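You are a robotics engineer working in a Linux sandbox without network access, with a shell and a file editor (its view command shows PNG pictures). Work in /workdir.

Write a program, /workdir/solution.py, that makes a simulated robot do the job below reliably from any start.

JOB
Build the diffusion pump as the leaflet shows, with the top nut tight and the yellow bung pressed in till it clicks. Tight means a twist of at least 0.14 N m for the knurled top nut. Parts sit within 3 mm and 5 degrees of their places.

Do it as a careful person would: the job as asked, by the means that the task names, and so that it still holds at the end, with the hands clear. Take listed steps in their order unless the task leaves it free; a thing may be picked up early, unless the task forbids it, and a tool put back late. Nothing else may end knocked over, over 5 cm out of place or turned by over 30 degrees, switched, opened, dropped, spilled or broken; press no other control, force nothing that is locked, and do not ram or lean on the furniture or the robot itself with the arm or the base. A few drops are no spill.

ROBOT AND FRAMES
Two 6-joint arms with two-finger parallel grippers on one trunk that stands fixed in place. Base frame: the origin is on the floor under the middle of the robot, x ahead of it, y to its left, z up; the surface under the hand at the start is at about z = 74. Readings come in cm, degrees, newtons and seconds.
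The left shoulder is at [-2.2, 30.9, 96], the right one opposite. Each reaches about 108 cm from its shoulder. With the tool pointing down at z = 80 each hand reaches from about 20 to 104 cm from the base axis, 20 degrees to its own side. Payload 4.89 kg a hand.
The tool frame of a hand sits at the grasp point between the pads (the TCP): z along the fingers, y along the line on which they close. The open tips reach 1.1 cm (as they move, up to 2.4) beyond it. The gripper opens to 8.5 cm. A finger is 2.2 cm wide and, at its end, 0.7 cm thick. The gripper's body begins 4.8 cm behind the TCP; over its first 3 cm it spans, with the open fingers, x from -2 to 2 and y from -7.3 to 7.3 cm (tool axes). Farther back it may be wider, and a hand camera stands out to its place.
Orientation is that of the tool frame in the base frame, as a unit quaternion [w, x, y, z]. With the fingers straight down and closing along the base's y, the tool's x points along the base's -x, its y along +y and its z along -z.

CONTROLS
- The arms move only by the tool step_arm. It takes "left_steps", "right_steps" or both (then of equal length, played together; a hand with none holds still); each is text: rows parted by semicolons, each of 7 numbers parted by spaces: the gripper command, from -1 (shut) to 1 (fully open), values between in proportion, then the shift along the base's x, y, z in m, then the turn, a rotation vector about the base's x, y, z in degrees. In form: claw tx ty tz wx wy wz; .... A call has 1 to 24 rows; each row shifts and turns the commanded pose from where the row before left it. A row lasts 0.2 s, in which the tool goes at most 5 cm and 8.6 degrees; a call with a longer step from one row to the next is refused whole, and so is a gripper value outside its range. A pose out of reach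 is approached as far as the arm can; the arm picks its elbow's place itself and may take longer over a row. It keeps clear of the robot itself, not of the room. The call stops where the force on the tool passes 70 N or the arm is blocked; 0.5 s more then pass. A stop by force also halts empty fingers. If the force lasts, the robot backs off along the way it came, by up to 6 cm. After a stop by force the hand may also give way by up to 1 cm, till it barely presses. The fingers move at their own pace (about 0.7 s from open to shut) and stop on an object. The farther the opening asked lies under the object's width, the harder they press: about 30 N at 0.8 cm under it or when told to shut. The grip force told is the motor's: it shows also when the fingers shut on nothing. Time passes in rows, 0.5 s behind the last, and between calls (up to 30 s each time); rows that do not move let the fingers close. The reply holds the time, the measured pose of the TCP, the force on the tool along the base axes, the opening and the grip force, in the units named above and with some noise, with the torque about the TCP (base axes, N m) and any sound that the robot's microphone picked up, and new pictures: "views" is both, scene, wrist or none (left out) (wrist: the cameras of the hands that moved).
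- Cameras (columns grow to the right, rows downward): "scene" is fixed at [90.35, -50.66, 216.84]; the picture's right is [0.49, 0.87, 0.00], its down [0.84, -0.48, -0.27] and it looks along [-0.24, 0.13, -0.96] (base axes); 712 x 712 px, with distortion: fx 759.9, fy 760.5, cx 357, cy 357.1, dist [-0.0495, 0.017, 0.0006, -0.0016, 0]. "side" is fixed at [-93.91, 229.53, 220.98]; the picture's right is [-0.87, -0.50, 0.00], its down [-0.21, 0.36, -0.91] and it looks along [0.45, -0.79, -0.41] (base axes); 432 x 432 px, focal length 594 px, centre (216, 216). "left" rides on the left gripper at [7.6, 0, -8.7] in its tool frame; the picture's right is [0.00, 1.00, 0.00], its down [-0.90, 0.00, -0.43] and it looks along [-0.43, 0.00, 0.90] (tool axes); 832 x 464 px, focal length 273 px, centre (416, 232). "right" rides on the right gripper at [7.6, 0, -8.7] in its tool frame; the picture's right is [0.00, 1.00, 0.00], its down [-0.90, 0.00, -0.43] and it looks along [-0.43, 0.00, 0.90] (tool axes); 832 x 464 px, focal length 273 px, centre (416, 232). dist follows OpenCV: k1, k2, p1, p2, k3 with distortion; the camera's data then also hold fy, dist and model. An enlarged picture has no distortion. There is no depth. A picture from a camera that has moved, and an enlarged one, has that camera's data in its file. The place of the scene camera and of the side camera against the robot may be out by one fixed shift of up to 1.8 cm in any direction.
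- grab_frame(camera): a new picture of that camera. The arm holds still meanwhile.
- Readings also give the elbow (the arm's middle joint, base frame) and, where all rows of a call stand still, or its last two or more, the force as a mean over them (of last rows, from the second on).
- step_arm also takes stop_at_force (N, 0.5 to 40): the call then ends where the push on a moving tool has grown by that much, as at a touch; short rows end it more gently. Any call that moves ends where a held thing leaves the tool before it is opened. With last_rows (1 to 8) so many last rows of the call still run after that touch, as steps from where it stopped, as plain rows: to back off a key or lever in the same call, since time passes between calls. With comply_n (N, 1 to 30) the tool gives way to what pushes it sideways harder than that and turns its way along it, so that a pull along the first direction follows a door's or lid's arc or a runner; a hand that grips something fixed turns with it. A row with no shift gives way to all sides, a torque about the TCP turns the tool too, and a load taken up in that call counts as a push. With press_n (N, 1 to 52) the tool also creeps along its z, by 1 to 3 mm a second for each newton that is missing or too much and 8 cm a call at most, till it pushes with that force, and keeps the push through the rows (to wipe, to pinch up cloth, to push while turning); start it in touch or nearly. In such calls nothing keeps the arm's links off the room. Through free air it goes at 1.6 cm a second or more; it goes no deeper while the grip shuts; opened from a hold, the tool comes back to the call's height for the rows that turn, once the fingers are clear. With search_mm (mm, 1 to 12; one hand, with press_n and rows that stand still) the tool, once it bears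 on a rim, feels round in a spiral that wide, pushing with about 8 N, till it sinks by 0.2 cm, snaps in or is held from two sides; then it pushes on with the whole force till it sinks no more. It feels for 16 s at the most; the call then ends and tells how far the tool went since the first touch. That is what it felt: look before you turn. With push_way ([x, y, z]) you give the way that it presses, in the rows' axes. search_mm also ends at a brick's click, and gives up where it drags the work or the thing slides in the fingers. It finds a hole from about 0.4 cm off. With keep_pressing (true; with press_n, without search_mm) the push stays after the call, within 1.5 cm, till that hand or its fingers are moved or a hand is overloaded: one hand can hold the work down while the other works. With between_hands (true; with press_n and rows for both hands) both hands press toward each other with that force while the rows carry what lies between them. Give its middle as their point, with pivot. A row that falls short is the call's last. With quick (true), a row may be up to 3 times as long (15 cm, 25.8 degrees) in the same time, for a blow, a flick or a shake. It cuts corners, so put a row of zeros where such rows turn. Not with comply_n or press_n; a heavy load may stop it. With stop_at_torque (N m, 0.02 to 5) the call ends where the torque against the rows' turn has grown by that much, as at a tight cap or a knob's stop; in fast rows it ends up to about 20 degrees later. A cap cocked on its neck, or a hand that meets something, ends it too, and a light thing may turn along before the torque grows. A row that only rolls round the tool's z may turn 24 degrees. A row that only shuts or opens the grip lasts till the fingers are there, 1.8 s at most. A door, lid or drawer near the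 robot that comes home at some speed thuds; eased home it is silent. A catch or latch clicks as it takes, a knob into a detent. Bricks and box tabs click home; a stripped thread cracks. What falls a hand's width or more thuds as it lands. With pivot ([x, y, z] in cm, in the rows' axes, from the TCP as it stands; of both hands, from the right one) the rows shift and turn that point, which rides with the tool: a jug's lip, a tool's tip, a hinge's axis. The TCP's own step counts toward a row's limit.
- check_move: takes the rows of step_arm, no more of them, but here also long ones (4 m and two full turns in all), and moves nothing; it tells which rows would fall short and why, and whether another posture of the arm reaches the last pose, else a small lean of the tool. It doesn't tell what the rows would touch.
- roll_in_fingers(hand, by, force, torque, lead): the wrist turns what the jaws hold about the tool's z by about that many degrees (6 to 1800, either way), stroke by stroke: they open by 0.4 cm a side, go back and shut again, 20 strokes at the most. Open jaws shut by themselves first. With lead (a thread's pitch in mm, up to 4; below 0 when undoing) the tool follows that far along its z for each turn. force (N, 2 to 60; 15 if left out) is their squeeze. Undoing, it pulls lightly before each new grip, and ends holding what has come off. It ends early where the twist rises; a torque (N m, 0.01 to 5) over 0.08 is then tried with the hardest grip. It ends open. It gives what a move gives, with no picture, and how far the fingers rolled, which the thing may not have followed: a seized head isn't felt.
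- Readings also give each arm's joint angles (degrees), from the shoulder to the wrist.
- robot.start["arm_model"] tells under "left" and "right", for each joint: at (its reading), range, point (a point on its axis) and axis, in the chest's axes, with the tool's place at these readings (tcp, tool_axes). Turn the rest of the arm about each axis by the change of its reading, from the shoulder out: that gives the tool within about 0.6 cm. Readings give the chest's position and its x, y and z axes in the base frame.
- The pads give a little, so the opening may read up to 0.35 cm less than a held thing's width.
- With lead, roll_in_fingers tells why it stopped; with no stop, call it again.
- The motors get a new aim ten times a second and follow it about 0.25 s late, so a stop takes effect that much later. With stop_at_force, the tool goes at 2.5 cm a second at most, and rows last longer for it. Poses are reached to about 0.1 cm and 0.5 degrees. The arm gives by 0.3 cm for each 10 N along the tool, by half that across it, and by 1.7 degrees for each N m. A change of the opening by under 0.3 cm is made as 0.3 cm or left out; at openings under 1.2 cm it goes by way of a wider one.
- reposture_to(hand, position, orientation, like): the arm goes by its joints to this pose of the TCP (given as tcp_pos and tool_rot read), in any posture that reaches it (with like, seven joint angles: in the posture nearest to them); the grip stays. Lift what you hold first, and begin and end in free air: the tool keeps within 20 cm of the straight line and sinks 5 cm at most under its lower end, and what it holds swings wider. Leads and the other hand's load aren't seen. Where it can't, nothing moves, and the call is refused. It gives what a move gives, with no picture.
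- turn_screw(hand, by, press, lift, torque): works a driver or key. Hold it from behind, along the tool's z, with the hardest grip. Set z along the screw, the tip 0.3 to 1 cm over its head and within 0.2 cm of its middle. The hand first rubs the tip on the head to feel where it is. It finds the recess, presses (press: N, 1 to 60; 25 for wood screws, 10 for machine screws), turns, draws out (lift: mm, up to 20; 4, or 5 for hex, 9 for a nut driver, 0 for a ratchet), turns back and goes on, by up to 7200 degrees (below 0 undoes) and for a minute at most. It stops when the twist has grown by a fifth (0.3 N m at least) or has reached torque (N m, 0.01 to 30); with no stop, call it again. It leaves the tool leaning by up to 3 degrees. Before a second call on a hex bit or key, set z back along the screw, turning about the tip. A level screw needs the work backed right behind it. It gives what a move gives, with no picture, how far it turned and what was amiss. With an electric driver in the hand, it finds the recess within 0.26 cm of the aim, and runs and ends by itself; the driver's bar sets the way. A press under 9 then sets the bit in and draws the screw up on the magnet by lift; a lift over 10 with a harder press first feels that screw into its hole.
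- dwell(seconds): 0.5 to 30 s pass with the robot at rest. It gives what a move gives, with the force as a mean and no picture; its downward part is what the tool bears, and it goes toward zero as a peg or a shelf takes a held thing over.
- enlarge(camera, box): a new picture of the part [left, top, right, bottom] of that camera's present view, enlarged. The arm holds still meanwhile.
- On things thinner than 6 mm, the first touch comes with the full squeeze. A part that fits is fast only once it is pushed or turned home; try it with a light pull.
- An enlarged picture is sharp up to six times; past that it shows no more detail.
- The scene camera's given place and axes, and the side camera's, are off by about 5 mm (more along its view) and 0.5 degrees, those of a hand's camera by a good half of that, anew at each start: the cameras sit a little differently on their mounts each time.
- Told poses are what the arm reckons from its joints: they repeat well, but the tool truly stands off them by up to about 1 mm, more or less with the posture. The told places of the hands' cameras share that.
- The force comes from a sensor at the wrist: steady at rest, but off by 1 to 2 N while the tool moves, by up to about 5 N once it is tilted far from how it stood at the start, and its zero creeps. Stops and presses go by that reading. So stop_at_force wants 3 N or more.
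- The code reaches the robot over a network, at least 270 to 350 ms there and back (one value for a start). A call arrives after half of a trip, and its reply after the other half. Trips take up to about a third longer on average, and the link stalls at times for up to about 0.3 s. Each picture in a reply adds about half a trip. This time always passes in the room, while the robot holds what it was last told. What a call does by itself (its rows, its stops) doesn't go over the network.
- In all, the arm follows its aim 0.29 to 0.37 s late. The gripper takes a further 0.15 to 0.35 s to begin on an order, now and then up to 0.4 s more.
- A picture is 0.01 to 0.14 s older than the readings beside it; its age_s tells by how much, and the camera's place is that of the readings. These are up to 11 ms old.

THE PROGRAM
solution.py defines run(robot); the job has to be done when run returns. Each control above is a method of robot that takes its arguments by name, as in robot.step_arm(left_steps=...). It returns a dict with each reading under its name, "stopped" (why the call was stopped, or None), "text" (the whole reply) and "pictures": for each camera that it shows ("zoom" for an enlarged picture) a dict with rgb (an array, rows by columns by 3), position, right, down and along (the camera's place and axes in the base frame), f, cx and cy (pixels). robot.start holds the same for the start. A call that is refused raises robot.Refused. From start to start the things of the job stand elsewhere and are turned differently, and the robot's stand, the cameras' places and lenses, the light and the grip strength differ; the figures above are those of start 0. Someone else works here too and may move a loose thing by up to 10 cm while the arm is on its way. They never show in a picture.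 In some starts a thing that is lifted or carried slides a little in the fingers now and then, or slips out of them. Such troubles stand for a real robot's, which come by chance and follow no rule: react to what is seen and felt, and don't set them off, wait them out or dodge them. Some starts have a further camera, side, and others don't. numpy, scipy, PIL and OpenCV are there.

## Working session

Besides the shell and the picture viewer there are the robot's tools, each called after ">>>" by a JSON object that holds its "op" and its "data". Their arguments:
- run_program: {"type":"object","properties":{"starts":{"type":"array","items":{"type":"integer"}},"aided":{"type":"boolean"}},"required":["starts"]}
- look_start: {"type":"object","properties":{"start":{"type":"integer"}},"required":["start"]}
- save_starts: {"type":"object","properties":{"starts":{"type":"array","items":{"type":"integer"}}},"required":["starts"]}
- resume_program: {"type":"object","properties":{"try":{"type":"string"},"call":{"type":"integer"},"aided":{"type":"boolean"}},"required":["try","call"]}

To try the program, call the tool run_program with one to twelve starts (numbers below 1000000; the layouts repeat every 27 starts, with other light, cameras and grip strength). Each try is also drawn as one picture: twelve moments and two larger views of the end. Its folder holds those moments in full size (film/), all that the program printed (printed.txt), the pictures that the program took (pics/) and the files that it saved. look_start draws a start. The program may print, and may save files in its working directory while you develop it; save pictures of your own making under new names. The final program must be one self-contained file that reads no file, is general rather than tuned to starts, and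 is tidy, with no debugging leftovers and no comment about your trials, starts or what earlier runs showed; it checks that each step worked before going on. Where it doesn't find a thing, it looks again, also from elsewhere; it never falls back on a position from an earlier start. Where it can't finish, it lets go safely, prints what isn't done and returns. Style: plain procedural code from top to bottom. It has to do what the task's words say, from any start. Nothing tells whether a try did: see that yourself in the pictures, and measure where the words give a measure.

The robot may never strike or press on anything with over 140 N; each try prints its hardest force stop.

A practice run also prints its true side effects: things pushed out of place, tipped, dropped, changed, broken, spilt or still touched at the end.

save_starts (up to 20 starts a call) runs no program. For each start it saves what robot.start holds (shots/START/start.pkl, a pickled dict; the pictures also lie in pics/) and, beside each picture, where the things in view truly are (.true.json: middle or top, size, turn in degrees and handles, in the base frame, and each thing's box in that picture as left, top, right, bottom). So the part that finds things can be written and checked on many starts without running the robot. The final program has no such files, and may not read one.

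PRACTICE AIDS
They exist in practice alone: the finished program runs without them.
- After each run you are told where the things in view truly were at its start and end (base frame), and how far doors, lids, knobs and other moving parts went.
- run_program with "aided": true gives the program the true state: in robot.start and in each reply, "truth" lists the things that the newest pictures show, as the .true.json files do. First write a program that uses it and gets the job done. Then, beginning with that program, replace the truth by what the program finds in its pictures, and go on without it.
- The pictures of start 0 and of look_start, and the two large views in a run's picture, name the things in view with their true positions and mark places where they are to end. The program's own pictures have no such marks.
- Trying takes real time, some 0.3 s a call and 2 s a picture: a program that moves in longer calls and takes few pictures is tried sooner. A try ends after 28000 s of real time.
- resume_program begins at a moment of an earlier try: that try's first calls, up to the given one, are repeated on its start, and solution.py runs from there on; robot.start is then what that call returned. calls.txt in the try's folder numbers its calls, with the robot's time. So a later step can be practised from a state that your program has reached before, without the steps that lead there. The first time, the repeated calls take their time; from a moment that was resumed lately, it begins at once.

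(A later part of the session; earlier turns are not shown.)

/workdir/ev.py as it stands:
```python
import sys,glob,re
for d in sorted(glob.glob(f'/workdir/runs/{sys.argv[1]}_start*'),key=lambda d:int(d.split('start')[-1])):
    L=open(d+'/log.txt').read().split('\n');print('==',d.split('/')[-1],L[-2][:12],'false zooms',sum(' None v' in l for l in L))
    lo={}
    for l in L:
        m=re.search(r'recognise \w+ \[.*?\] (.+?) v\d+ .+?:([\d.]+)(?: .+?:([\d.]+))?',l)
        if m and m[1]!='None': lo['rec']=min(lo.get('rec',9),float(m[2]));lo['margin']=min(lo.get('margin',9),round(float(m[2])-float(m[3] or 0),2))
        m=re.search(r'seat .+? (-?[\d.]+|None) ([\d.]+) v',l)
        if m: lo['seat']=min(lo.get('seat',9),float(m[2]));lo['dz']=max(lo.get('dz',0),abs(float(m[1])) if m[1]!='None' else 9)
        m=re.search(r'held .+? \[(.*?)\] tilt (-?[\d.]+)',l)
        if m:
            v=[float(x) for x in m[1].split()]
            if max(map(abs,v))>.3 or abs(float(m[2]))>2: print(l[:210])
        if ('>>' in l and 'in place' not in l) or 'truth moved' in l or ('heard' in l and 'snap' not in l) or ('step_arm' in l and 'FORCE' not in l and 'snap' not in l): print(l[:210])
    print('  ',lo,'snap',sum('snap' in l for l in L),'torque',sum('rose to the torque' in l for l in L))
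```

>>> {"op": "run_program", "data": {"starts": [10,2,4,5,9,11,12,13,27,28,30,35], "aided": true}}

```text
start 10: the program ran to its end; ended at 1280 s after 876 calls; force stops 0; side effects: none; picture: runs/011_start10/film.png
truly, at the start (base frame, cm): splash plate middle [60.0, -9.6, 74.4], turned 77.0 degrees; large chimney middle [85.0, -1.4, 75.2], turned -34.0 degrees; large jet skirt middle [79.5, -73.2, 74.7], turned 120.0 degrees; medium chimney middle [84.9, -12.4, 75.1], turned -157.0 degrees; medium jet skirt middle [61.1, -31.6, 74.7], turned -146.0 degrees; small chimney middle [65.3, -23.6, 75.0], turned 96.0 degrees; small jet skirt middle [71.4, -15.9, 74.7], turned 78.0 degrees; copper cold cap middle [65.0, -46.6, 74.8], turned -155.0 degrees; pump barrel middle [96.3, 1.6, 80.2], turned -132.0 degrees; knurled top nut middle [75.1, -64.8, 74.6], turned 76.0 degrees; inlet bung middle [97.3, -63.2, 75.2], turned 7.0 degrees; cap middle [16.7, -64.5, 92.7], turned -171.0 degrees; lab bottle middle [16.7, -64.5, 86.6], turned -171.0 degrees
truly, at the end (base frame, cm): splash plate middle [76.6, -30.9, 77.8], turned 68.0 degrees; large chimney middle [76.6, -31.0, 79.5], turned -40.0 degrees; large jet skirt middle [76.6, -31.0, 80.5], turned 113.0 degrees; medium chimney middle [76.6, -30.9, 82.4], turned -149.0 degrees; medium jet skirt middle [63.9, -30.0, 74.7], turned 139.0 degrees; small chimney middle [65.3, -23.6, 75.0], turned 96.0 degrees; small jet skirt middle [71.4, -15.9, 74.7], turned 78.0 degrees; copper cold cap middle [65.0, -46.6, 74.8], turned -155.0 degrees; pump barrel middle [96.3, 1.6, 80.2], turned -132.0 degrees; knurled top nut middle [75.1, -64.8, 74.6], turned 76.0 degrees; inlet bung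 middle [97.3, -63.2, 75.2], turned 7.0 degrees; cap middle [16.7, -64.5, 92.7], turned -171.0 degrees
medium skirt: it slipped out of the fingers
medium skirt: it could not be made out from close by
medium skirt: it could not be made out from close by
medium skirt: it could not be made out from close by
medium skirt: it could not be made out from close by
medium skirt: it could not be made out from close by
medium skirt: it could not be made out from close by
medium skirt: it could not be made out from close by
Stopped: the medium skirt could not be fitted. Not done: medium skirt, small chimney, small skirt, top nut, cold cap, barrel, bung.
built 4 t 1279.8 views 538 real 695

start 2: the program ran to its end; ended at 724 s after 294 calls; force stops 0; side effects: none; picture: runs/011_start2/film.png
truly, at the start (base frame, cm): splash plate middle [73.4, -40.9, 74.4], turned -3.0 degrees; large chimney middle [57.1, -19.4, 75.2], turned -104.0 degrees; large jet skirt middle [64.1, -47.2, 74.7], turned -164.0 degrees; medium chimney middle [55.5, -27.7, 75.1], turned 99.0 degrees; medium jet skirt middle [63.6, -73.2, 74.7], turned -107.0 degrees; small chimney middle [67.2, 5.1, 75.0], turned 85.0 degrees; small jet skirt middle [76.6, -28.3, 74.7], turned 68.0 degrees; copper cold cap middle [87.4, -57.6, 74.8], turned 152.0 degrees; pump barrel middle [50.5, -1.2, 80.2], turned 35.0 degrees; knurled top nut middle [49.8, -30.3, 74.6], turned -130.0 degrees; inlet bung middle [57.3, -57.3, 75.2], turned -20.0 degrees
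truly, at the end (base frame, cm): splash plate middle [66.6, -31.0, 77.8], turned 17.0 degrees; large chimney middle [66.6, -31.0, 79.5], turned -113.0 degrees; large jet skirt middle [66.6, -31.0, 80.5], turned -179.0 degrees; medium chimney middle [66.7, -30.9, 82.4], turned 100.0 degrees; medium jet skirt middle [66.6, -30.9, 83.3], turned -106.0 degrees; small chimney middle [66.6, -31.0, 85.1], turned 84.0 degrees; copper cold cap middle [66.6, -30.9, 87.5], turned -148.0 degrees; pump barrel middle [66.6, -30.9, 83.6], turned 35.0 degrees; knurled top nut middle [66.6, -31.0, 87.3], turned 177.0 degrees; inlet bung middle [66.6, -30.9, 90.3], turned -18.0 degrees
large skirt: caught 4.07 cm too high
bung: the fingers shut to 0.0 cm, which is not its width
built 11 t 724.0 views 74 real 350

start 4: the program ran to its end; ended at 759 s after 317 calls; force stops 0; side effects: none; picture: runs/011_start4/film.png
truly, at the start (base frame, cm): splash plate middle [73.9, -11.5, 74.4], turned 129.0 degrees; large chimney middle [80.3, 0.6, 75.2], turned 160.0 degrees; large jet skirt middle [76.3, -59.5, 74.7], turned -142.0 degrees; medium chimney middle [57.7, -37.4, 75.1], turned -93.0 degrees; medium jet skirt middle [79.0, -72.2, 74.7], turned 109.0 degrees; small chimney middle [64.8, -17.2, 75.0], turned 13.0 degrees; small jet skirt middle [66.9, -47.6, 74.7], turned 91.0 degrees; copper cold cap middle [78.6, -44.7, 74.8], turned -114.0 degrees; pump barrel middle [56.6, -5.2, 80.2], turned 107.0 degrees; knurled top nut middle [60.2, -57.0, 74.6], turned -7.0 degrees; inlet bung middle [64.6, -39.2, 75.2], turned 108.0 degrees; cap middle [11.7, -64.5, 92.7], turned -171.0 degrees
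truly, at the end (base frame, cm): splash plate middle [71.6, -30.9, 77.8], turned 133.0 degrees; large chimney middle [71.6, -31.0, 79.5], turned 159.0 degrees; large jet skirt middle [71.6, -31.0, 80.5], turned -140.0 degrees; medium chimney middle [71.7, -30.9, 82.4], turned -93.0 degrees; medium jet skirt middle [71.7, -30.9, 83.3], turned 108.0 degrees; small chimney middle [71.6, -30.9, 85.1], turned 42.0 degrees; small jet skirt middle [71.6, -31.0, 85.9], turned 91.0 degrees; copper cold cap middle [71.7, -31.0, 87.5], turned -114.0 degrees; pump barrel middle [71.7, -31.0, 83.6], turned 107.0 degrees; knurled top nut middle [71.6, -31.0, 87.3], turned -44.0 degrees; inlet bung middle [71.7, -31.0, 90.3], turned 93.0 degrees; cap middle [11.7, -64.5, 92.7], turned -171.0 degrees
large chimney: caught 3.85 cm too high
large chimney: caught 7.47 cm too high
large chimney: caught 7.61 cm too high
small chimney: the fingers shut to 0.0 cm, which is not its width
small chimney: caught 2.12 cm too high
small skirt: caught 1.65 cm too high
small skirt: caught 1.66 cm too high
small skirt: caught 1.77 cm too high
built 11 t 758.5 views 80 real 375

start 5: the program ran to its end; ended at 248 s after 125 calls; force stops 0; side effects: none; picture: runs/011_start5/film.png
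truly, at the start (base frame, cm): splash plate middle [59.7, -9.1, 74.4], turned -153.0 degrees; large chimney middle [76.8, -17.2, 75.2], turned 128.0 degrees; large jet skirt middle [66.9, -21.5, 74.7], turned 167.0 degrees; medium chimney middle [53.5, -28.0, 75.1], turned -95.0 degrees; medium jet skirt middle [80.9, -57.4, 74.7], turned -78.0 degrees; small chimney middle [83.2, -16.9, 75.0], turned -61.0 degrees; small jet skirt middle [60.5, -43.4, 74.7], turned -138.0 degrees; copper cold cap middle [81.0, -70.6, 74.8], turned -36.0 degrees; pump barrel middle [79.8, -28.8, 80.2], turned -156.0 degrees; knurled top nut middle [73.8, -56.6, 74.6], turned 87.0 degrees; inlet bung middle [81.8, -44.4, 75.2], turned -159.0 degrees; cap middle [11.7, -69.5, 92.7], turned -171.0 degrees; lab bottle middle [11.7, -69.5, 86.6], turned -171.0 degrees
truly, at the end (base frame, cm): splash plate middle [71.6, -35.9, 77.8], turned -152.0 degrees; large chimney middle [76.8, -17.2, 75.2], turned 128.0 degrees; large jet skirt middle [66.9, -21.5, 74.7], turned 167.0 degrees; medium chimney middle [53.5, -28.0, 75.1], turned -95.0 degrees; medium jet skirt middle [80.9, -57.4, 74.7], turned -78.0 degrees; small chimney middle [83.2, -16.9, 75.0], turned -61.0 degrees; small jet skirt middle [60.5, -43.4, 74.7], turned -138.0 degrees; copper cold cap middle [81.0, -70.6, 74.8], turned -36.0 degrees; pump barrel middle [79.8, -28.8, 80.2], turned -156.0 degrees; knurled top nut middle [73.8, -56.6, 74.6], turned 87.0 degrees; inlet bung middle [81.8, -44.4, 75.2], turned -159.0 degrees
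splash plate: it is not seen in its place
splash plate: it is nowhere to be seen
Stopped: the splash plate could not be fitted. Not done: splash plate, large chimney, large skirt, medium chimney, medium skirt, small chimney, small skirt, top nut, cold cap, barrel, bung.
built 0 t 248.1 views 62 real 130

start 9: the program ran to its end; ended at 780 s after 315 calls; force stops 0; side effects: none; picture: runs/011_start9/film.png
truly, at the start (base frame, cm): splash plate middle [76.7, -30.4, 74.4], turned -2.0 degrees; large chimney middle [49.5, 2.7, 75.2], turned -8.0 degrees; large jet skirt middle [68.1, -68.3, 74.7], turned -118.0 degrees; medium chimney middle [73.0, 6.9, 75.1], turned -17.0 degrees; medium jet skirt middle [64.9, -44.0, 74.7], turned -15.0 degrees; small chimney middle [77.1, -5.2, 75.0], turned 68.0 degrees; small jet skirt middle [75.8, -37.3, 74.7], turned 166.0 degrees; copper cold cap middle [59.8, -60.3, 74.8], turned -24.0 degrees; pump barrel middle [58.7, -17.1, 80.2], turned 58.0 degrees; knurled top nut middle [75.1, -46.4, 74.6], turned -177.0 degrees; inlet bung middle [50.7, -46.1, 75.2], turned 48.0 degrees
truly, at the end (base frame, cm): splash plate middle [66.6, -31.0, 77.8], turned -33.0 degrees; large chimney middle [66.6, -31.0, 79.5], turned -3.0 degrees; large jet skirt middle [66.6, -31.0, 80.5], turned -117.0 degrees; medium chimney middle [66.6, -31.0, 82.4], turned -18.0 degrees; medium jet skirt middle [66.7, -31.0, 83.3], turned -60.0 degrees; small chimney middle [66.6, -31.0, 85.1], turned 70.0 degrees; small jet skirt middle [66.7, -31.0, 85.9], turned 165.0 degrees; copper cold cap middle [66.6, -31.0, 87.5], turned -54.0 degrees; pump barrel middle [66.6, -31.0, 83.6], turned 58.0 degrees; knurled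 top nut middle [66.6, -31.0, 87.3], turned 134.0 degrees; inlet bung middle [66.6, -31.0, 90.3], turned 49.0 degrees
splash plate: caught 5.10 cm too high
large skirt: caught 0.83 cm too high
small chimney: it slipped out of the fingers
small chimney: caught 2.24 cm too high
cold cap: it slipped out of the fingers
built 11 t 779.7 views 79 real 377

start 11: the program ran to its end; ended at 422 s after 226 calls; force stops 0; side effects: none; picture: runs/011_start11/film.png
truly, at the start (base frame, cm): splash plate middle [59.3, -10.6, 74.4], turned 150.0 degrees; large chimney middle [69.5, -10.4, 75.2], turned -140.0 degrees; large jet skirt middle [76.6, -56.8, 74.7], turned 133.0 degrees; medium chimney middle [66.9, -18.2, 75.1], turned 171.0 degrees; medium jet skirt middle [53.9, -56.9, 74.7], turned 176.0 degrees; small chimney middle [55.3, -20.0, 75.0], turned 13.0 degrees; small jet skirt middle [72.2, -16.8, 74.7], turned -45.0 degrees; copper cold cap middle [53.5, -29.6, 74.8], turned 129.0 degrees; pump barrel middle [87.0, -1.7, 80.2], turned -75.0 degrees; knurled top nut middle [67.3, -66.0, 74.6], turned 19.0 degrees; inlet bung middle [67.5, -58.7, 75.2], turned 14.0 degrees
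truly, at the end (base frame, cm): splash plate middle [66.6, -31.0, 77.8], turned 149.0 degrees; large chimney middle [66.6, -31.0, 79.5], turned -143.0 degrees; large jet skirt middle [66.6, -30.9, 80.5], turned 137.0 degrees; medium chimney middle [71.6, -13.4, 75.2], turned 164.0 degrees; medium jet skirt middle [53.9, -56.9, 74.7], turned 176.0 degrees; small chimney middle [55.3, -20.0, 75.0], turned 13.0 degrees; small jet skirt middle [72.3, -16.8, 74.7], turned -45.0 degrees; copper cold cap middle [53.5, -29.6, 74.8], turned 129.0 degrees; pump barrel middle [87.0, -1.7, 80.2], turned -75.0 degrees; knurled top nut middle [67.3, -66.0, 74.6], turned 19.0 degrees; inlet bung middle [67.5, -58.7, 75.2], turned 14.0 degrees
large chimney: it slipped out of the fingers
large chimney: caught 6.01 cm too high
medium chimney: it slipped out of the fingers
medium chimney: it is nowhere to be seen
Stopped: the medium chimney could not be fitted. Not done: medium chimney, medium skirt, small chimney, small skirt, top nut, cold cap, barrel, bung.
built 3 t 421.8 views 103 real 226

start 12: the program ran to its end; ended at 762 s after 313 calls; force stops 0; side effects: none; picture: runs/011_start12/film.png
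truly, at the start (base frame, cm): splash plate middle [66.1, -14.6, 74.4], turned -77.0 degrees; large chimney middle [60.5, -24.0, 75.2], turned 28.0 degrees; large jet skirt middle [71.8, -45.8, 74.7], turned 169.0 degrees; medium chimney middle [56.0, -17.0, 75.1], turned 66.0 degrees; medium jet skirt middle [51.7, -42.9, 74.7], turned 0.0 degrees; small chimney middle [66.2, -41.7, 75.0], turned 128.0 degrees; small jet skirt middle [56.8, -31.1, 74.7], turned -94.0 degrees; copper cold cap middle [91.9, -66.3, 74.8], turned 13.0 degrees; pump barrel middle [76.9, 7.9, 80.2], turned 179.0 degrees; knurled top nut middle [56.5, -58.8, 74.6], turned -129.0 degrees; inlet bung middle [87.9, -53.0, 75.2], turned 83.0 degrees; cap middle [11.7, -64.5, 92.7], turned -171.0 degrees; lab bottle middle [11.7, -64.5, 86.6], turned -171.0 degrees
truly, at the end (base frame, cm): splash plate middle [71.6, -31.0, 77.8], turned -72.0 degrees; large chimney middle [71.6, -31.0, 79.5], turned 33.0 degrees; large jet skirt middle [71.7, -31.0, 80.5], turned -136.0 degrees; medium chimney middle [71.7, -31.0, 82.4], turned 66.0 degrees; medium jet skirt middle [71.6, -31.0, 83.3], turned 0.0 degrees; small chimney middle [71.7, -31.0, 85.1], turned 99.0 degrees; small jet skirt middle [71.6, -31.0, 85.9], turned -95.0 degrees; copper cold cap middle [71.6, -31.1, 87.5], turned 0.0 degrees; pump barrel middle [71.6, -31.0, 83.6], turned 176.0 degrees; knurled top nut middle [71.6, -31.0, 87.3], turned -138.0 degrees; inlet bung middle [71.6, -31.0, 90.3], turned 80.0 degrees; cap middle [11.7, -64.5, 92.7], turned -171.0 degrees
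medium chimney: caught 5.02 cm too high
top nut: it slipped out of the fingers
cold cap: it slipped out of the fingers
built 11 t 761.8 views 80 real 371

start 13: the program ran to its end; ended at 851 s after 350 calls; force stops 0; side effects: none; picture: runs/011_start13/film.png
truly, at the start (base frame, cm): splash plate middle [75.3, -19.7, 74.4], turned -171.0 degrees; large chimney middle [83.2, -36.8, 75.2], turned 28.0 degrees; large jet skirt middle [52.2, -35.6, 74.7], turned 31.0 degrees; medium chimney middle [91.5, -3.0, 75.1], turned 124.0 degrees; medium jet skirt middle [59.5, -26.6, 74.7], turned -5.0 degrees; small chimney middle [77.2, -27.4, 75.0], turned 0.0 degrees; small jet skirt middle [72.6, -47.6, 74.7], turned -4.0 degrees; copper cold cap middle [68.6, -74.9, 74.8], turned -136.0 degrees; pump barrel middle [57.6, -18.1, 80.2], turned -121.0 degrees; knurled top nut middle [76.4, -55.6, 74.6], turned -124.0 degrees; inlet bung middle [51.5, -57.5, 75.2], turned -119.0 degrees; cap middle [11.7, -69.5, 92.7], turned -171.0 degrees
truly, at the end (base frame, cm): splash plate middle [71.7, -35.9, 77.8], turned -166.0 degrees; large chimney middle [71.7, -36.0, 79.5], turned 32.0 degrees; large jet skirt middle [71.7, -36.0, 80.5], turned 31.0 degrees; medium chimney middle [71.7, -36.0, 82.4], turned 140.0 degrees; medium jet skirt middle [71.7, -36.0, 83.3], turned 25.0 degrees; small jet skirt middle [71.7, -35.9, 85.9], turned -82.0 degrees; copper cold cap middle [71.7, -36.0, 87.5], turned -136.0 degrees; pump barrel middle [71.7, -35.9, 83.6], turned -122.0 degrees; knurled top nut middle [71.6, -36.0, 87.3], turned -154.0 degrees; inlet bung middle [71.7, -35.9, 90.3], turned -120.0 degrees
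large chimney: caught 6.82 cm too high
small chimney: caught 3.66 cm too high
small chimney: caught 3.63 cm too high
small chimney: caught 3.81 cm too high
small skirt: it slipped out of the fingers
built 11 t 851.0 views 102 real 406

start 27: the program ran to its end; ended at 826 s after 338 calls; force stops 0; side effects: none; picture: runs/011_start27/film.png
truly, at the start (base frame, cm): splash plate middle [41.5, -14.3, 74.4], turned -28.0 degrees; large chimney middle [53.2, -31.1, 75.2], turned -137.0 degrees; large jet skirt middle [84.9, -68.6, 74.7], turned -70.0 degrees; medium chimney middle [60.9, -17.4, 75.1], turned 132.0 degrees; medium jet skirt middle [77.8, -60.0, 74.7], turned -1.0 degrees; small chimney middle [51.7, -17.4, 75.0], turned 76.0 degrees; small jet skirt middle [70.5, -41.7, 74.7], turned -50.0 degrees; copper cold cap middle [76.6, -36.6, 74.8], turned -46.0 degrees; pump barrel middle [69.3, -3.8, 80.2], turned -135.0 degrees; knurled top nut middle [57.9, -38.4, 74.6], turned 116.0 degrees; inlet bung middle [60.0, -52.5, 75.2], turned -130.0 degrees
truly, at the end (base frame, cm): splash plate middle [66.6, -31.0, 77.8], turned -29.0 degrees; large chimney middle [66.6, -31.0, 79.5], turned -146.0 degrees; large jet skirt middle [66.6, -31.0, 80.5], turned -75.0 degrees; medium chimney middle [66.6, -31.0, 82.4], turned 132.0 degrees; medium jet skirt middle [66.7, -31.0, 83.3], turned -1.0 degrees; small chimney middle [66.6, -31.0, 85.1], turned 73.0 degrees; small jet skirt middle [66.7, -31.0, 85.9], turned 2.0 degrees; copper cold cap middle [66.6, -31.0, 87.5], turned -46.0 degrees; pump barrel middle [66.6, -31.0, 83.6], turned -134.0 degrees; knurled top nut middle [66.6, -31.0, 87.3], turned 80.0 degrees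; inlet bung middle [66.6, -31.0, 90.3], turned -130.0 degrees
splash plate: caught 5.07 cm too high
large chimney: caught 5.90 cm too high
large chimney: caught 0.64 cm too high
large chimney: caught 7.44 cm too high
large skirt: it slipped out of the fingers
large skirt: it slipped out of the fingers
small chimney: caught 2.27 cm too high
small chimney: caught 2.25 cm too high
small chimney: caught 3.74 cm too high
built 11 t 826.0 views 87 real 398

start 28: the program ran to its end; ended at 721 s after 292 calls; force stops 0; side effects: none; picture: runs/011_start28/film.png
truly, at the start (base frame, cm): splash plate middle [77.9, -2.3, 74.4], turned 65.0 degrees; large chimney middle [50.8, -27.1, 75.2], turned 12.0 degrees; large jet skirt middle [63.7, -45.9, 74.7], turned -16.0 degrees; medium chimney middle [68.3, -6.7, 75.1], turned 163.0 degrees; medium jet skirt middle [79.7, -48.8, 74.7], turned -47.0 degrees; small chimney middle [62.6, -2.9, 75.0], turned 103.0 degrees; small jet skirt middle [65.5, -54.1, 74.7], turned -63.0 degrees; copper cold cap middle [81.2, -69.4, 74.8], turned -46.0 degrees; pump barrel middle [67.5, -17.6, 80.2], turned -167.0 degrees; knurled top nut middle [52.9, -45.1, 74.6], turned 170.0 degrees; inlet bung middle [80.7, -37.6, 75.2], turned 142.0 degrees; lab bottle middle [11.7, -64.5, 86.6], turned -171.0 degrees
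truly, at the end (base frame, cm): splash plate middle [71.6, -31.0, 77.8], turned 68.0 degrees; large chimney middle [71.6, -31.0, 79.5], turned 8.0 degrees; large jet skirt middle [71.7, -31.0, 80.5], turned -13.0 degrees; medium chimney middle [71.7, -30.9, 82.4], turned 141.0 degrees; medium jet skirt middle [71.6, -30.9, 83.3], turned -47.0 degrees; small chimney middle [71.6, -31.0, 85.1], turned 105.0 degrees; small jet skirt middle [71.6, -30.9, 85.9], turned -64.0 degrees; copper cold cap middle [71.5, -31.0, 87.5], turned -47.0 degrees; pump barrel middle [71.6, -30.9, 83.6], turned -173.0 degrees; knurled top nut middle [71.6, -31.0, 87.3], turned 130.0 degrees; inlet bung middle [71.6, -30.9, 90.3], turned 135.0 degrees
large skirt: caught 5.54 cm too high
built 11 t 721.1 views 78 real 358

start 30: the program ran to its end; ended at 819 s after 336 calls; force stops 0; side effects: none; picture: runs/011_start30/film.png
truly, at the start (base frame, cm): splash plate middle [76.6, 8.9, 74.4], turned -168.0 degrees; large chimney middle [80.1, -13.9, 75.2], turned -26.0 degrees; large jet skirt middle [85.2, -35.9, 74.7], turned 144.0 degrees; medium chimney middle [66.9, -19.5, 75.1], turned -105.0 degrees; medium jet skirt middle [72.6, -59.0, 74.7], turned -168.0 degrees; small chimney middle [69.4, -7.2, 75.0], turned 28.0 degrees; small jet skirt middle [71.6, -66.5, 74.7], turned 177.0 degrees; copper cold cap middle [86.8, -69.8, 74.8], turned -90.0 degrees; pump barrel middle [65.2, -39.9, 80.2], turned 121.0 degrees; knurled top nut middle [86.4, -43.3, 74.6], turned -19.0 degrees; inlet bung middle [63.3, -55.5, 75.2], turned -96.0 degrees; cap middle [16.7, -64.5, 92.7], turned -171.0 degrees; lab bottle middle [16.7, -64.5, 86.6], turned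 -171.0 degrees; lab beaker middle [4.8, -64.5, 84.5], turned -178.0 degrees
truly, at the end (base frame, cm): splash plate middle [76.6, -31.0, 77.8], turned -159.0 degrees; large chimney middle [76.6, -30.9, 79.5], turned -32.0 degrees; large jet skirt middle [76.6, -30.9, 80.5], turned 142.0 degrees; medium chimney middle [76.6, -31.0, 82.4], turned -108.0 degrees; medium jet skirt middle [76.7, -31.0, 83.3], turned -176.0 degrees; small chimney middle [76.6, -31.0, 85.1], turned 30.0 degrees; small jet skirt middle [76.7, -31.0, 85.9], turned 168.0 degrees; copper cold cap middle [76.7, -30.9, 87.5], turned -90.0 degrees; pump barrel middle [76.7, -30.9, 83.6], turned 122.0 degrees; knurled top nut middle [76.6, -31.0, 87.3], turned -62.0 degrees; inlet bung middle [76.7, -30.9, 90.3], turned -97.0 degrees; cap middle [16.7, -64.5, 92.7], turned -171.0 degrees
medium skirt: it slipped out of the fingers
built 11 t 818.9 views 82 real 392

start 35: the program ran to its end; ended at 959 s after 406 calls; force stops 0; side effects: none; picture: runs/011_start35/film.png
truly, at the start (base frame, cm): splash plate middle [89.0, 6.2, 74.4], turned -78.0 degrees; large chimney middle [67.1, 1.0, 75.2], turned -55.0 degrees; large jet skirt middle [75.4, -42.9, 74.7], turned -13.0 degrees; medium chimney middle [80.5, -5.3, 75.1], turned -98.0 degrees; medium jet skirt middle [74.8, -70.8, 74.7], turned -25.0 degrees; small chimney middle [93.7, -19.0, 75.0], turned 47.0 degrees; small jet skirt middle [75.5, -17.9, 74.7], turned 111.0 degrees; copper cold cap middle [89.3, -52.1, 74.8], turned 77.0 degrees; pump barrel middle [82.8, -16.8, 80.2], turned -179.0 degrees; knurled top nut middle [104.2, -56.4, 74.6], turned 32.0 degrees; inlet bung middle [93.8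, -69.2, 75.2], turned -81.0 degrees; cap middle [26.7, -64.5, 92.7], turned -171.0 degrees; lab bottle middle [26.7, -64.5, 86.6], turned -171.0 degrees
truly, at the end (base frame, cm): splash plate middle [86.6, -31.1, 77.8], turned -133.0 degrees; large chimney middle [86.6, -31.0, 79.5], turned -55.0 degrees; large jet skirt middle [86.6, -31.0, 80.5], turned -17.0 degrees; medium chimney middle [86.6, -31.1, 82.4], turned -115.0 degrees; medium jet skirt middle [86.6, -31.1, 83.3], turned 67.0 degrees; small jet skirt middle [86.5, -31.0, 85.9], turned 104.0 degrees; copper cold cap middle [86.6, -31.0, 87.5], turned 77.0 degrees; pump barrel middle [86.7, -31.0, 83.6], turned -179.0 degrees; inlet bung middle [86.7, -31.0, 90.3], turned -55.0 degrees; cap middle [26.7, -64.5, 92.7], turned -171.0 degrees; lab bottle middle [26.7, -64.5, 86.6], turned -171.0 degrees
splash plate: it slipped out of the fingers
small skirt: it slipped out of the fingers
bung: it slipped out of the fingers
built 11 t 958.9 views 95 real 446
```

```bash
cd /workdir && ls && ls runs | tail -20 && wc -l src/* && python3 ev.py 011
```

```text
__pycache__
cal0.npy
dev.py
ev.py
lib0.py
m1.py
m2.py
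m3.py
m4.py
meas.py
meas_in.py
mk.sh
mont.py
mounts.pkl
pics
rect.py
runs
shots
solution.py
src
start0
t.py
t1.py
t10.py
t11.py
t2.py
t3.py
t4.py
t5.py
t6.py
t7.py
t8.py
t9.py
v
008_start0
009_start0
010_start1
010_start10
010_start3
010_start6
010_start7
010_start8
011_start10
011_start11
011_start12
011_start13
011_start2
011_start27
011_start28
011_start30
011_start35
011_start4
011_start5
011_start9
  162 src/a_head.py
  253 src/b_vision.py
  154 src/c_room.py
  103 src/d_move.py
  270 src/e_find.py
  151 src/f_handle.py
  159 src/g_build.py
   65 src/z_debug.py
 1317 total
== 011_start2 [292 719] >> false zooms 3
[94 172] >> large skirt: caught 4.07 cm too high
[265 673] >> bung: the fingers shut to 0.0 cm, which is not its width
   {'rec': 0.53, 'margin': 0.23, 'seat': 0.65, 'dz': 0.15} snap 1 torque 1
== 011_start4 [315 753] >> false zooms 4
[67 123] >> large chimney: caught 3.85 cm too high
[71 130] >> large chimney: caught 7.47 cm too high
[75 137] >> large chimney: caught 7.61 cm too high
[157 304] >> small chimney: the fingers shut to 0.0 cm, which is not its width
[178 338] >> small chimney: caught 2.12 cm too high
[205 390] >> small skirt: caught 1.65 cm too high
[210 398] >> small skirt: caught 1.66 cm too high
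[215 408] >> small skirt: caught 1.77 cm too high
   {'rec': 0.63, 'margin': 0.27, 'seat': 0.68, 'dz': 0.2} snap 1 torque 1
== 011_start5 [123 240] >> false zooms 6
[50 90] >> splash plate: it is not seen in its place
[123 240] >> splash plate: it is nowhere to be seen
[123 240] >> Stopped: the splash plate could not be fitted. Not done: splash plate, large chimney, large skirt, medium chimney, medium skirt, small chimney, small skirt, top nut, cold cap, barrel, bung.
   {'rec': 0.67, 'margin': 0.24, 'seat': 0.3, 'dz': 9} snap 0 torque 0
== 011_start9 [313 774] >> false zooms 4
[47 82] >> splash plate: caught 5.10 cm too high
[95 187] >> large skirt: caught 0.83 cm too high
[159 318]     step_arm stopped in row 4 (right hand): the held thing left the tool ['heard: thud'] [74.74, -11.15, 89.7] [-0.4, 0.0, -0.1] [0.0, -0.04, 0.0] 0.0
[159 319] >> small chimney: it slipped out of the fingers
[177 354] >> small chimney: caught 2.24 cm too high
[243 636]     step_arm stopped in row 6 (right hand): the held thing left the tool [] [59.84, -60.37, 88.0] [-1.3, -0.2, 0.1] [0.04, -0.17, -0.01] 0.0
[243 639] >> cold cap: it slipped out of the fingers
   {'rec': 0.71, 'margin': 0.25, 'seat': 0.66, 'dz': 0.15} snap 1 torque 1
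== 011_start10 [874 1273] > false zooms 53
[133 262]     step_arm stopped in row 6 (right hand): the held thing left the tool ['heard: thud'] [72.44, -31.19, 94.55] [-0.1, 0.4, 0.9] [-0.04, -0.03, 0.02] 1.92
[133 263] >> medium skirt: it slipped out of the fingers
[197 334] >> medium skirt: it could not be made out from close by
[368 591] >> medium skirt: it could not be made out from close by
[469 726] >> medium skirt: it could not be made out from close by
[534 799] >> medium skirt: it could not be made out from close by
[707 1056] >> medium skirt: it could not be made out from close by
[772 1131] >> medium skirt: it could not be made out from close by
[874 1273] >> medium skirt: it could not be made out from close by
[874 1273] >> Stopped: the medium skirt could not be fitted. Not done: medium skirt, small chimney, small skirt, top nut, cold cap, barrel, bung.
   {'rec': 0.45, 'margin': 0.0, 'seat': 0.7, 'dz': 0.1} snap 0 torque 0
== 011_start11 [224 414] >> false zooms 30
[68 120]     step_arm stopped in row 4 (right hand): the held thing left the tool ['heard: thud'] [69.5, -10.4, 94.46] [0.4, -1.2, -0.5] [0.16, 0.04, -0.02] 2.46
[68 122] >> large chimney: it slipped out of the fingers
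[88 158] >> large chimney: caught 6.01 cm too high
[132 245]     step_arm stopped in row 7 (right hand): the held thing left the tool ['heard: thud'] [66.59, -30.72, 93.89] [0.1, 0.0, -0.3] [0.01, 0.01, 0.0] 0.0
[132 247] >> medium chimney: it slipped out of the fingers
[224 414] >> medium chimney: it is nowhere to be seen
[224 414] >> Stopped: the medium chimney could not be fitted. Not done: medium chimney, medium skirt, small chimney, small skirt, top nut, cold cap, barrel, bung.
   {'rec': 0.65, 'margin': 0.18, 'seat': 0.53, 'dz': 0.05} snap 0 torque 0
== 011_start12 [311 756] >> false zooms 2
[123 235] >> medium chimney: caught 5.02 cm too high
[207 395]     step_arm stopped in row 6 (right hand): the held thing left the tool ['heard: thud'] [59.01, -57.62, 88.06] [-0.1, -0.1, -1.3] [-0.02, 0.04, 0.01] 0.0
[207 397] >> top nut: it slipped out of the fingers
[242 616]     step_arm stopped in row 3 (right hand): the held thing left the tool [] [91.89, -66.29, 79.12] [0.5, -0.2, -0.8] [0.01, 0.07, -0.02] 0.0
[242 617] >> cold cap: it slipped out of the fingers
   {'rec': 0.47, 'margin': 0.2, 'seat': 0.67, 'dz': 0.15} snap 1 torque 1
== 011_start13 [348 845] >> false zooms 19
[96 173] >> large chimney: caught 6.82 cm too high
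[139 263]   held medium chimney [ 0.5  -0.01  0.06] tilt 14.8 v56 medium chimney:0.64 medium chimney:0.79 medium chimney:0.8 mid [ 69.46 -21.6   86.44] TRUE [69.5, -21.6, 86.4] 0 gap 2.6
[202 393] >> small chimney: caught 3.66 cm too high
[206 400] >> small chimney: caught 3.63 cm too high
[210 407] >> small chimney: caught 3.81 cm too high
[232 448]     step_arm stopped in row 6 (right hand): the held thing left the tool [] [72.65, -47.61, 87.97] [0.4, 0.8, 0.8] [-0.09, 0.05, 0.0] 0.0
[232 450] >> small skirt: it slipped out of the fingers
   {'rec': 0.75, 'margin': 0.27, 'seat': 0.67, 'dz': 0.15} snap 1 torque 1
== 011_start27 [336 821] >> false zooms 3
[56 104] >> splash plate: caught 5.07 cm too high
[83 158] >> large chimney: caught 5.90 cm too high
[88 170] >> large chimney: caught 0.64 cm too high
[92 178] >> large chimney: caught 7.44 cm too high
[112 218]     step_arm stopped in row 1 (right hand): the held thing left the tool [] [84.96, -68.78, 79.08] [0.1, -0.1, -0.2] [0.02, 0.03, -0.02] 0.0
[112 218] >> large skirt: it slipped out of the fingers
[124 239]     step_arm stopped in row 3 (right hand): the held thing left the tool [] [85.02, -68.87, 78.81] [0.4, 0.1, -0.4] [-0.02, 0.08, -0.02] 3.41
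[124 241] >> large skirt: it slipped out of the fingers
[139 270]   held large skirt [ 0.01 -0.03  0.4 ] tilt -0.4 v49 large skirt:0.38 large skirt:0.88 large skirt:0.88 mid [ 66.69 -31.29  91.2 ] TRUE [66.7, -31.1, 91.1] 0 gap 4.52
[204 406] >> small chimney: caught 2.27 cm too high
[209 416] >> small chimney: caught 2.25 cm too high
[213 423] >> small chimney: caught 3.74 cm too high
   {'rec': 0.72, 'margin': 0.23, 'seat': 0.69, 'dz': 0.15} snap 1 torque 1
== 011_start28 [290 716] >> false zooms 7
[43 74]    truth moved barrel [67.5, -17.6, 80.2] [73.8, -17.8, 80.2] 0
[106 197] >> large skirt: caught 5.54 cm too high
   {'rec': 0.69, 'margin': 0.29, 'seat': 0.68, 'dz': 0.15} snap 1 torque 1
== 011_start30 [334 813] >> false zooms 5
[127 247]   held medium skirt [-0.28 -0.05  0.13] tilt -15.4 v41 medium skirt:0.71 medium skirt:0.84 medium skirt:0.84 mid [ 78.98 -49.18  86.12] TRUE [79.0, -49.1, 86.0] 0 gap 3.67
[143 279]     step_arm stopped in row 4 (right hand): the held thing left the tool ['heard: thud'] [76.73, -48.79, 94.2] [0.1, -0.7, 0.1] [0.13, 0.03, -0.02] 0.0
[143 280] >> medium skirt: it slipped out of the fingers
[203 395]   held small skirt [-0.31 -0.06  0.14] tilt -14.9 v59 small skirt:0.77 small skirt:0.87 small skirt:0.87 mid [ 79.03 -49.09  85.95] TRUE [79.0, -49.1, 85.9] 0 gap 3.0
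[308 759]   held bung [-0.6  -0.04  0.16] tilt -14.9 v78 bung:0.85 bung:0.89 bung:0.89 mid [ 69.82 -44.92  86.38] TRUE [69.8, -44.9, 86.4] 0 gap 2.16
   {'rec': 0.73, 'margin': 0.27, 'seat': 0.68, 'dz': 0.2} snap 1 torque 1
== 011_start35 [404 953] >> false zooms 4
[42 70]   held splash plate [0.34 0.02 0.13] tilt 14.8 v24 splash plate:0.64 splash plate:0.81 splash plate:0.82 mid [87.53 -5.41 85.74] TRUE [87.4, -5.3, 85.7] 0 gap 4.28
[56 98]     step_arm stopped in row 3 (right hand): the held thing left the tool [] [89.08, -7.51, 78.87] [0.8, 0.3, 0.1] [-0.03, 0.11, -0.03] 3.28
[56 100] >> splash plate: it slipped out of the fingers
[162 312]   held medium skirt [-0.81 -0.08  0.19] tilt -45.2 v49 medium skirt:0.64 medium skirt:0.68 medium skirt:0.68 mid [ 75.38 -41.86  83.72] TRUE [75.3, -41.8, 83.4] 4 gap 3.68
[202 393]   held small chimney [ 0.51 -0.02 -0.01] tilt 14.1 v57 small chimney:0.49 small chimney:0.8 small chimney:0.8 mid [ 73.6  -30.77  86.39] TRUE [73.5, -30.5, 86.3] 1 gap 1.72
[240 467]   held small skirt [ 0.31 -0.02  0.26] tilt 15.0 v64 small skirt:0.83 small skirt:0.91 small skirt:0.91 mid [ 71.53 -25.48  85.97] TRUE [71.4, -25.4, 86.0] 0 gap 2.93
[255 496]     step_arm stopped in row 6 (right hand): the held thing left the tool [] [73.87, -25.22, 87.95] [-0.3, 0.0, -0.5] [0.02, -0.06, -0.02] 0.0
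[255 498] >> small skirt: it slipped out of the fingers
[295 575]   held top nut [0.82 0.04 0.22] tilt 31.4 v75 top nut:0.62 top nut:0.85 top nut:0.84 mid [ 78.26 -45.64  84.85] TRUE [78.3, -45.6, 84.8] 2 gap 2.09
[378 895]     step_arm stopped in row 8 (right hand): the held thing left the tool ['heard: thud'] [90.82, -52.04, 93.99] [-1.0, 0.4, -0.7] [-0.06, -0.18, 0.04] 0.0
[378 898] >> bung: it slipped out of the fingers
   {'rec': 0.73, 'margin': 0.31, 'seat': 0.64, 'dz': 0.15} snap 1 torque 1
```

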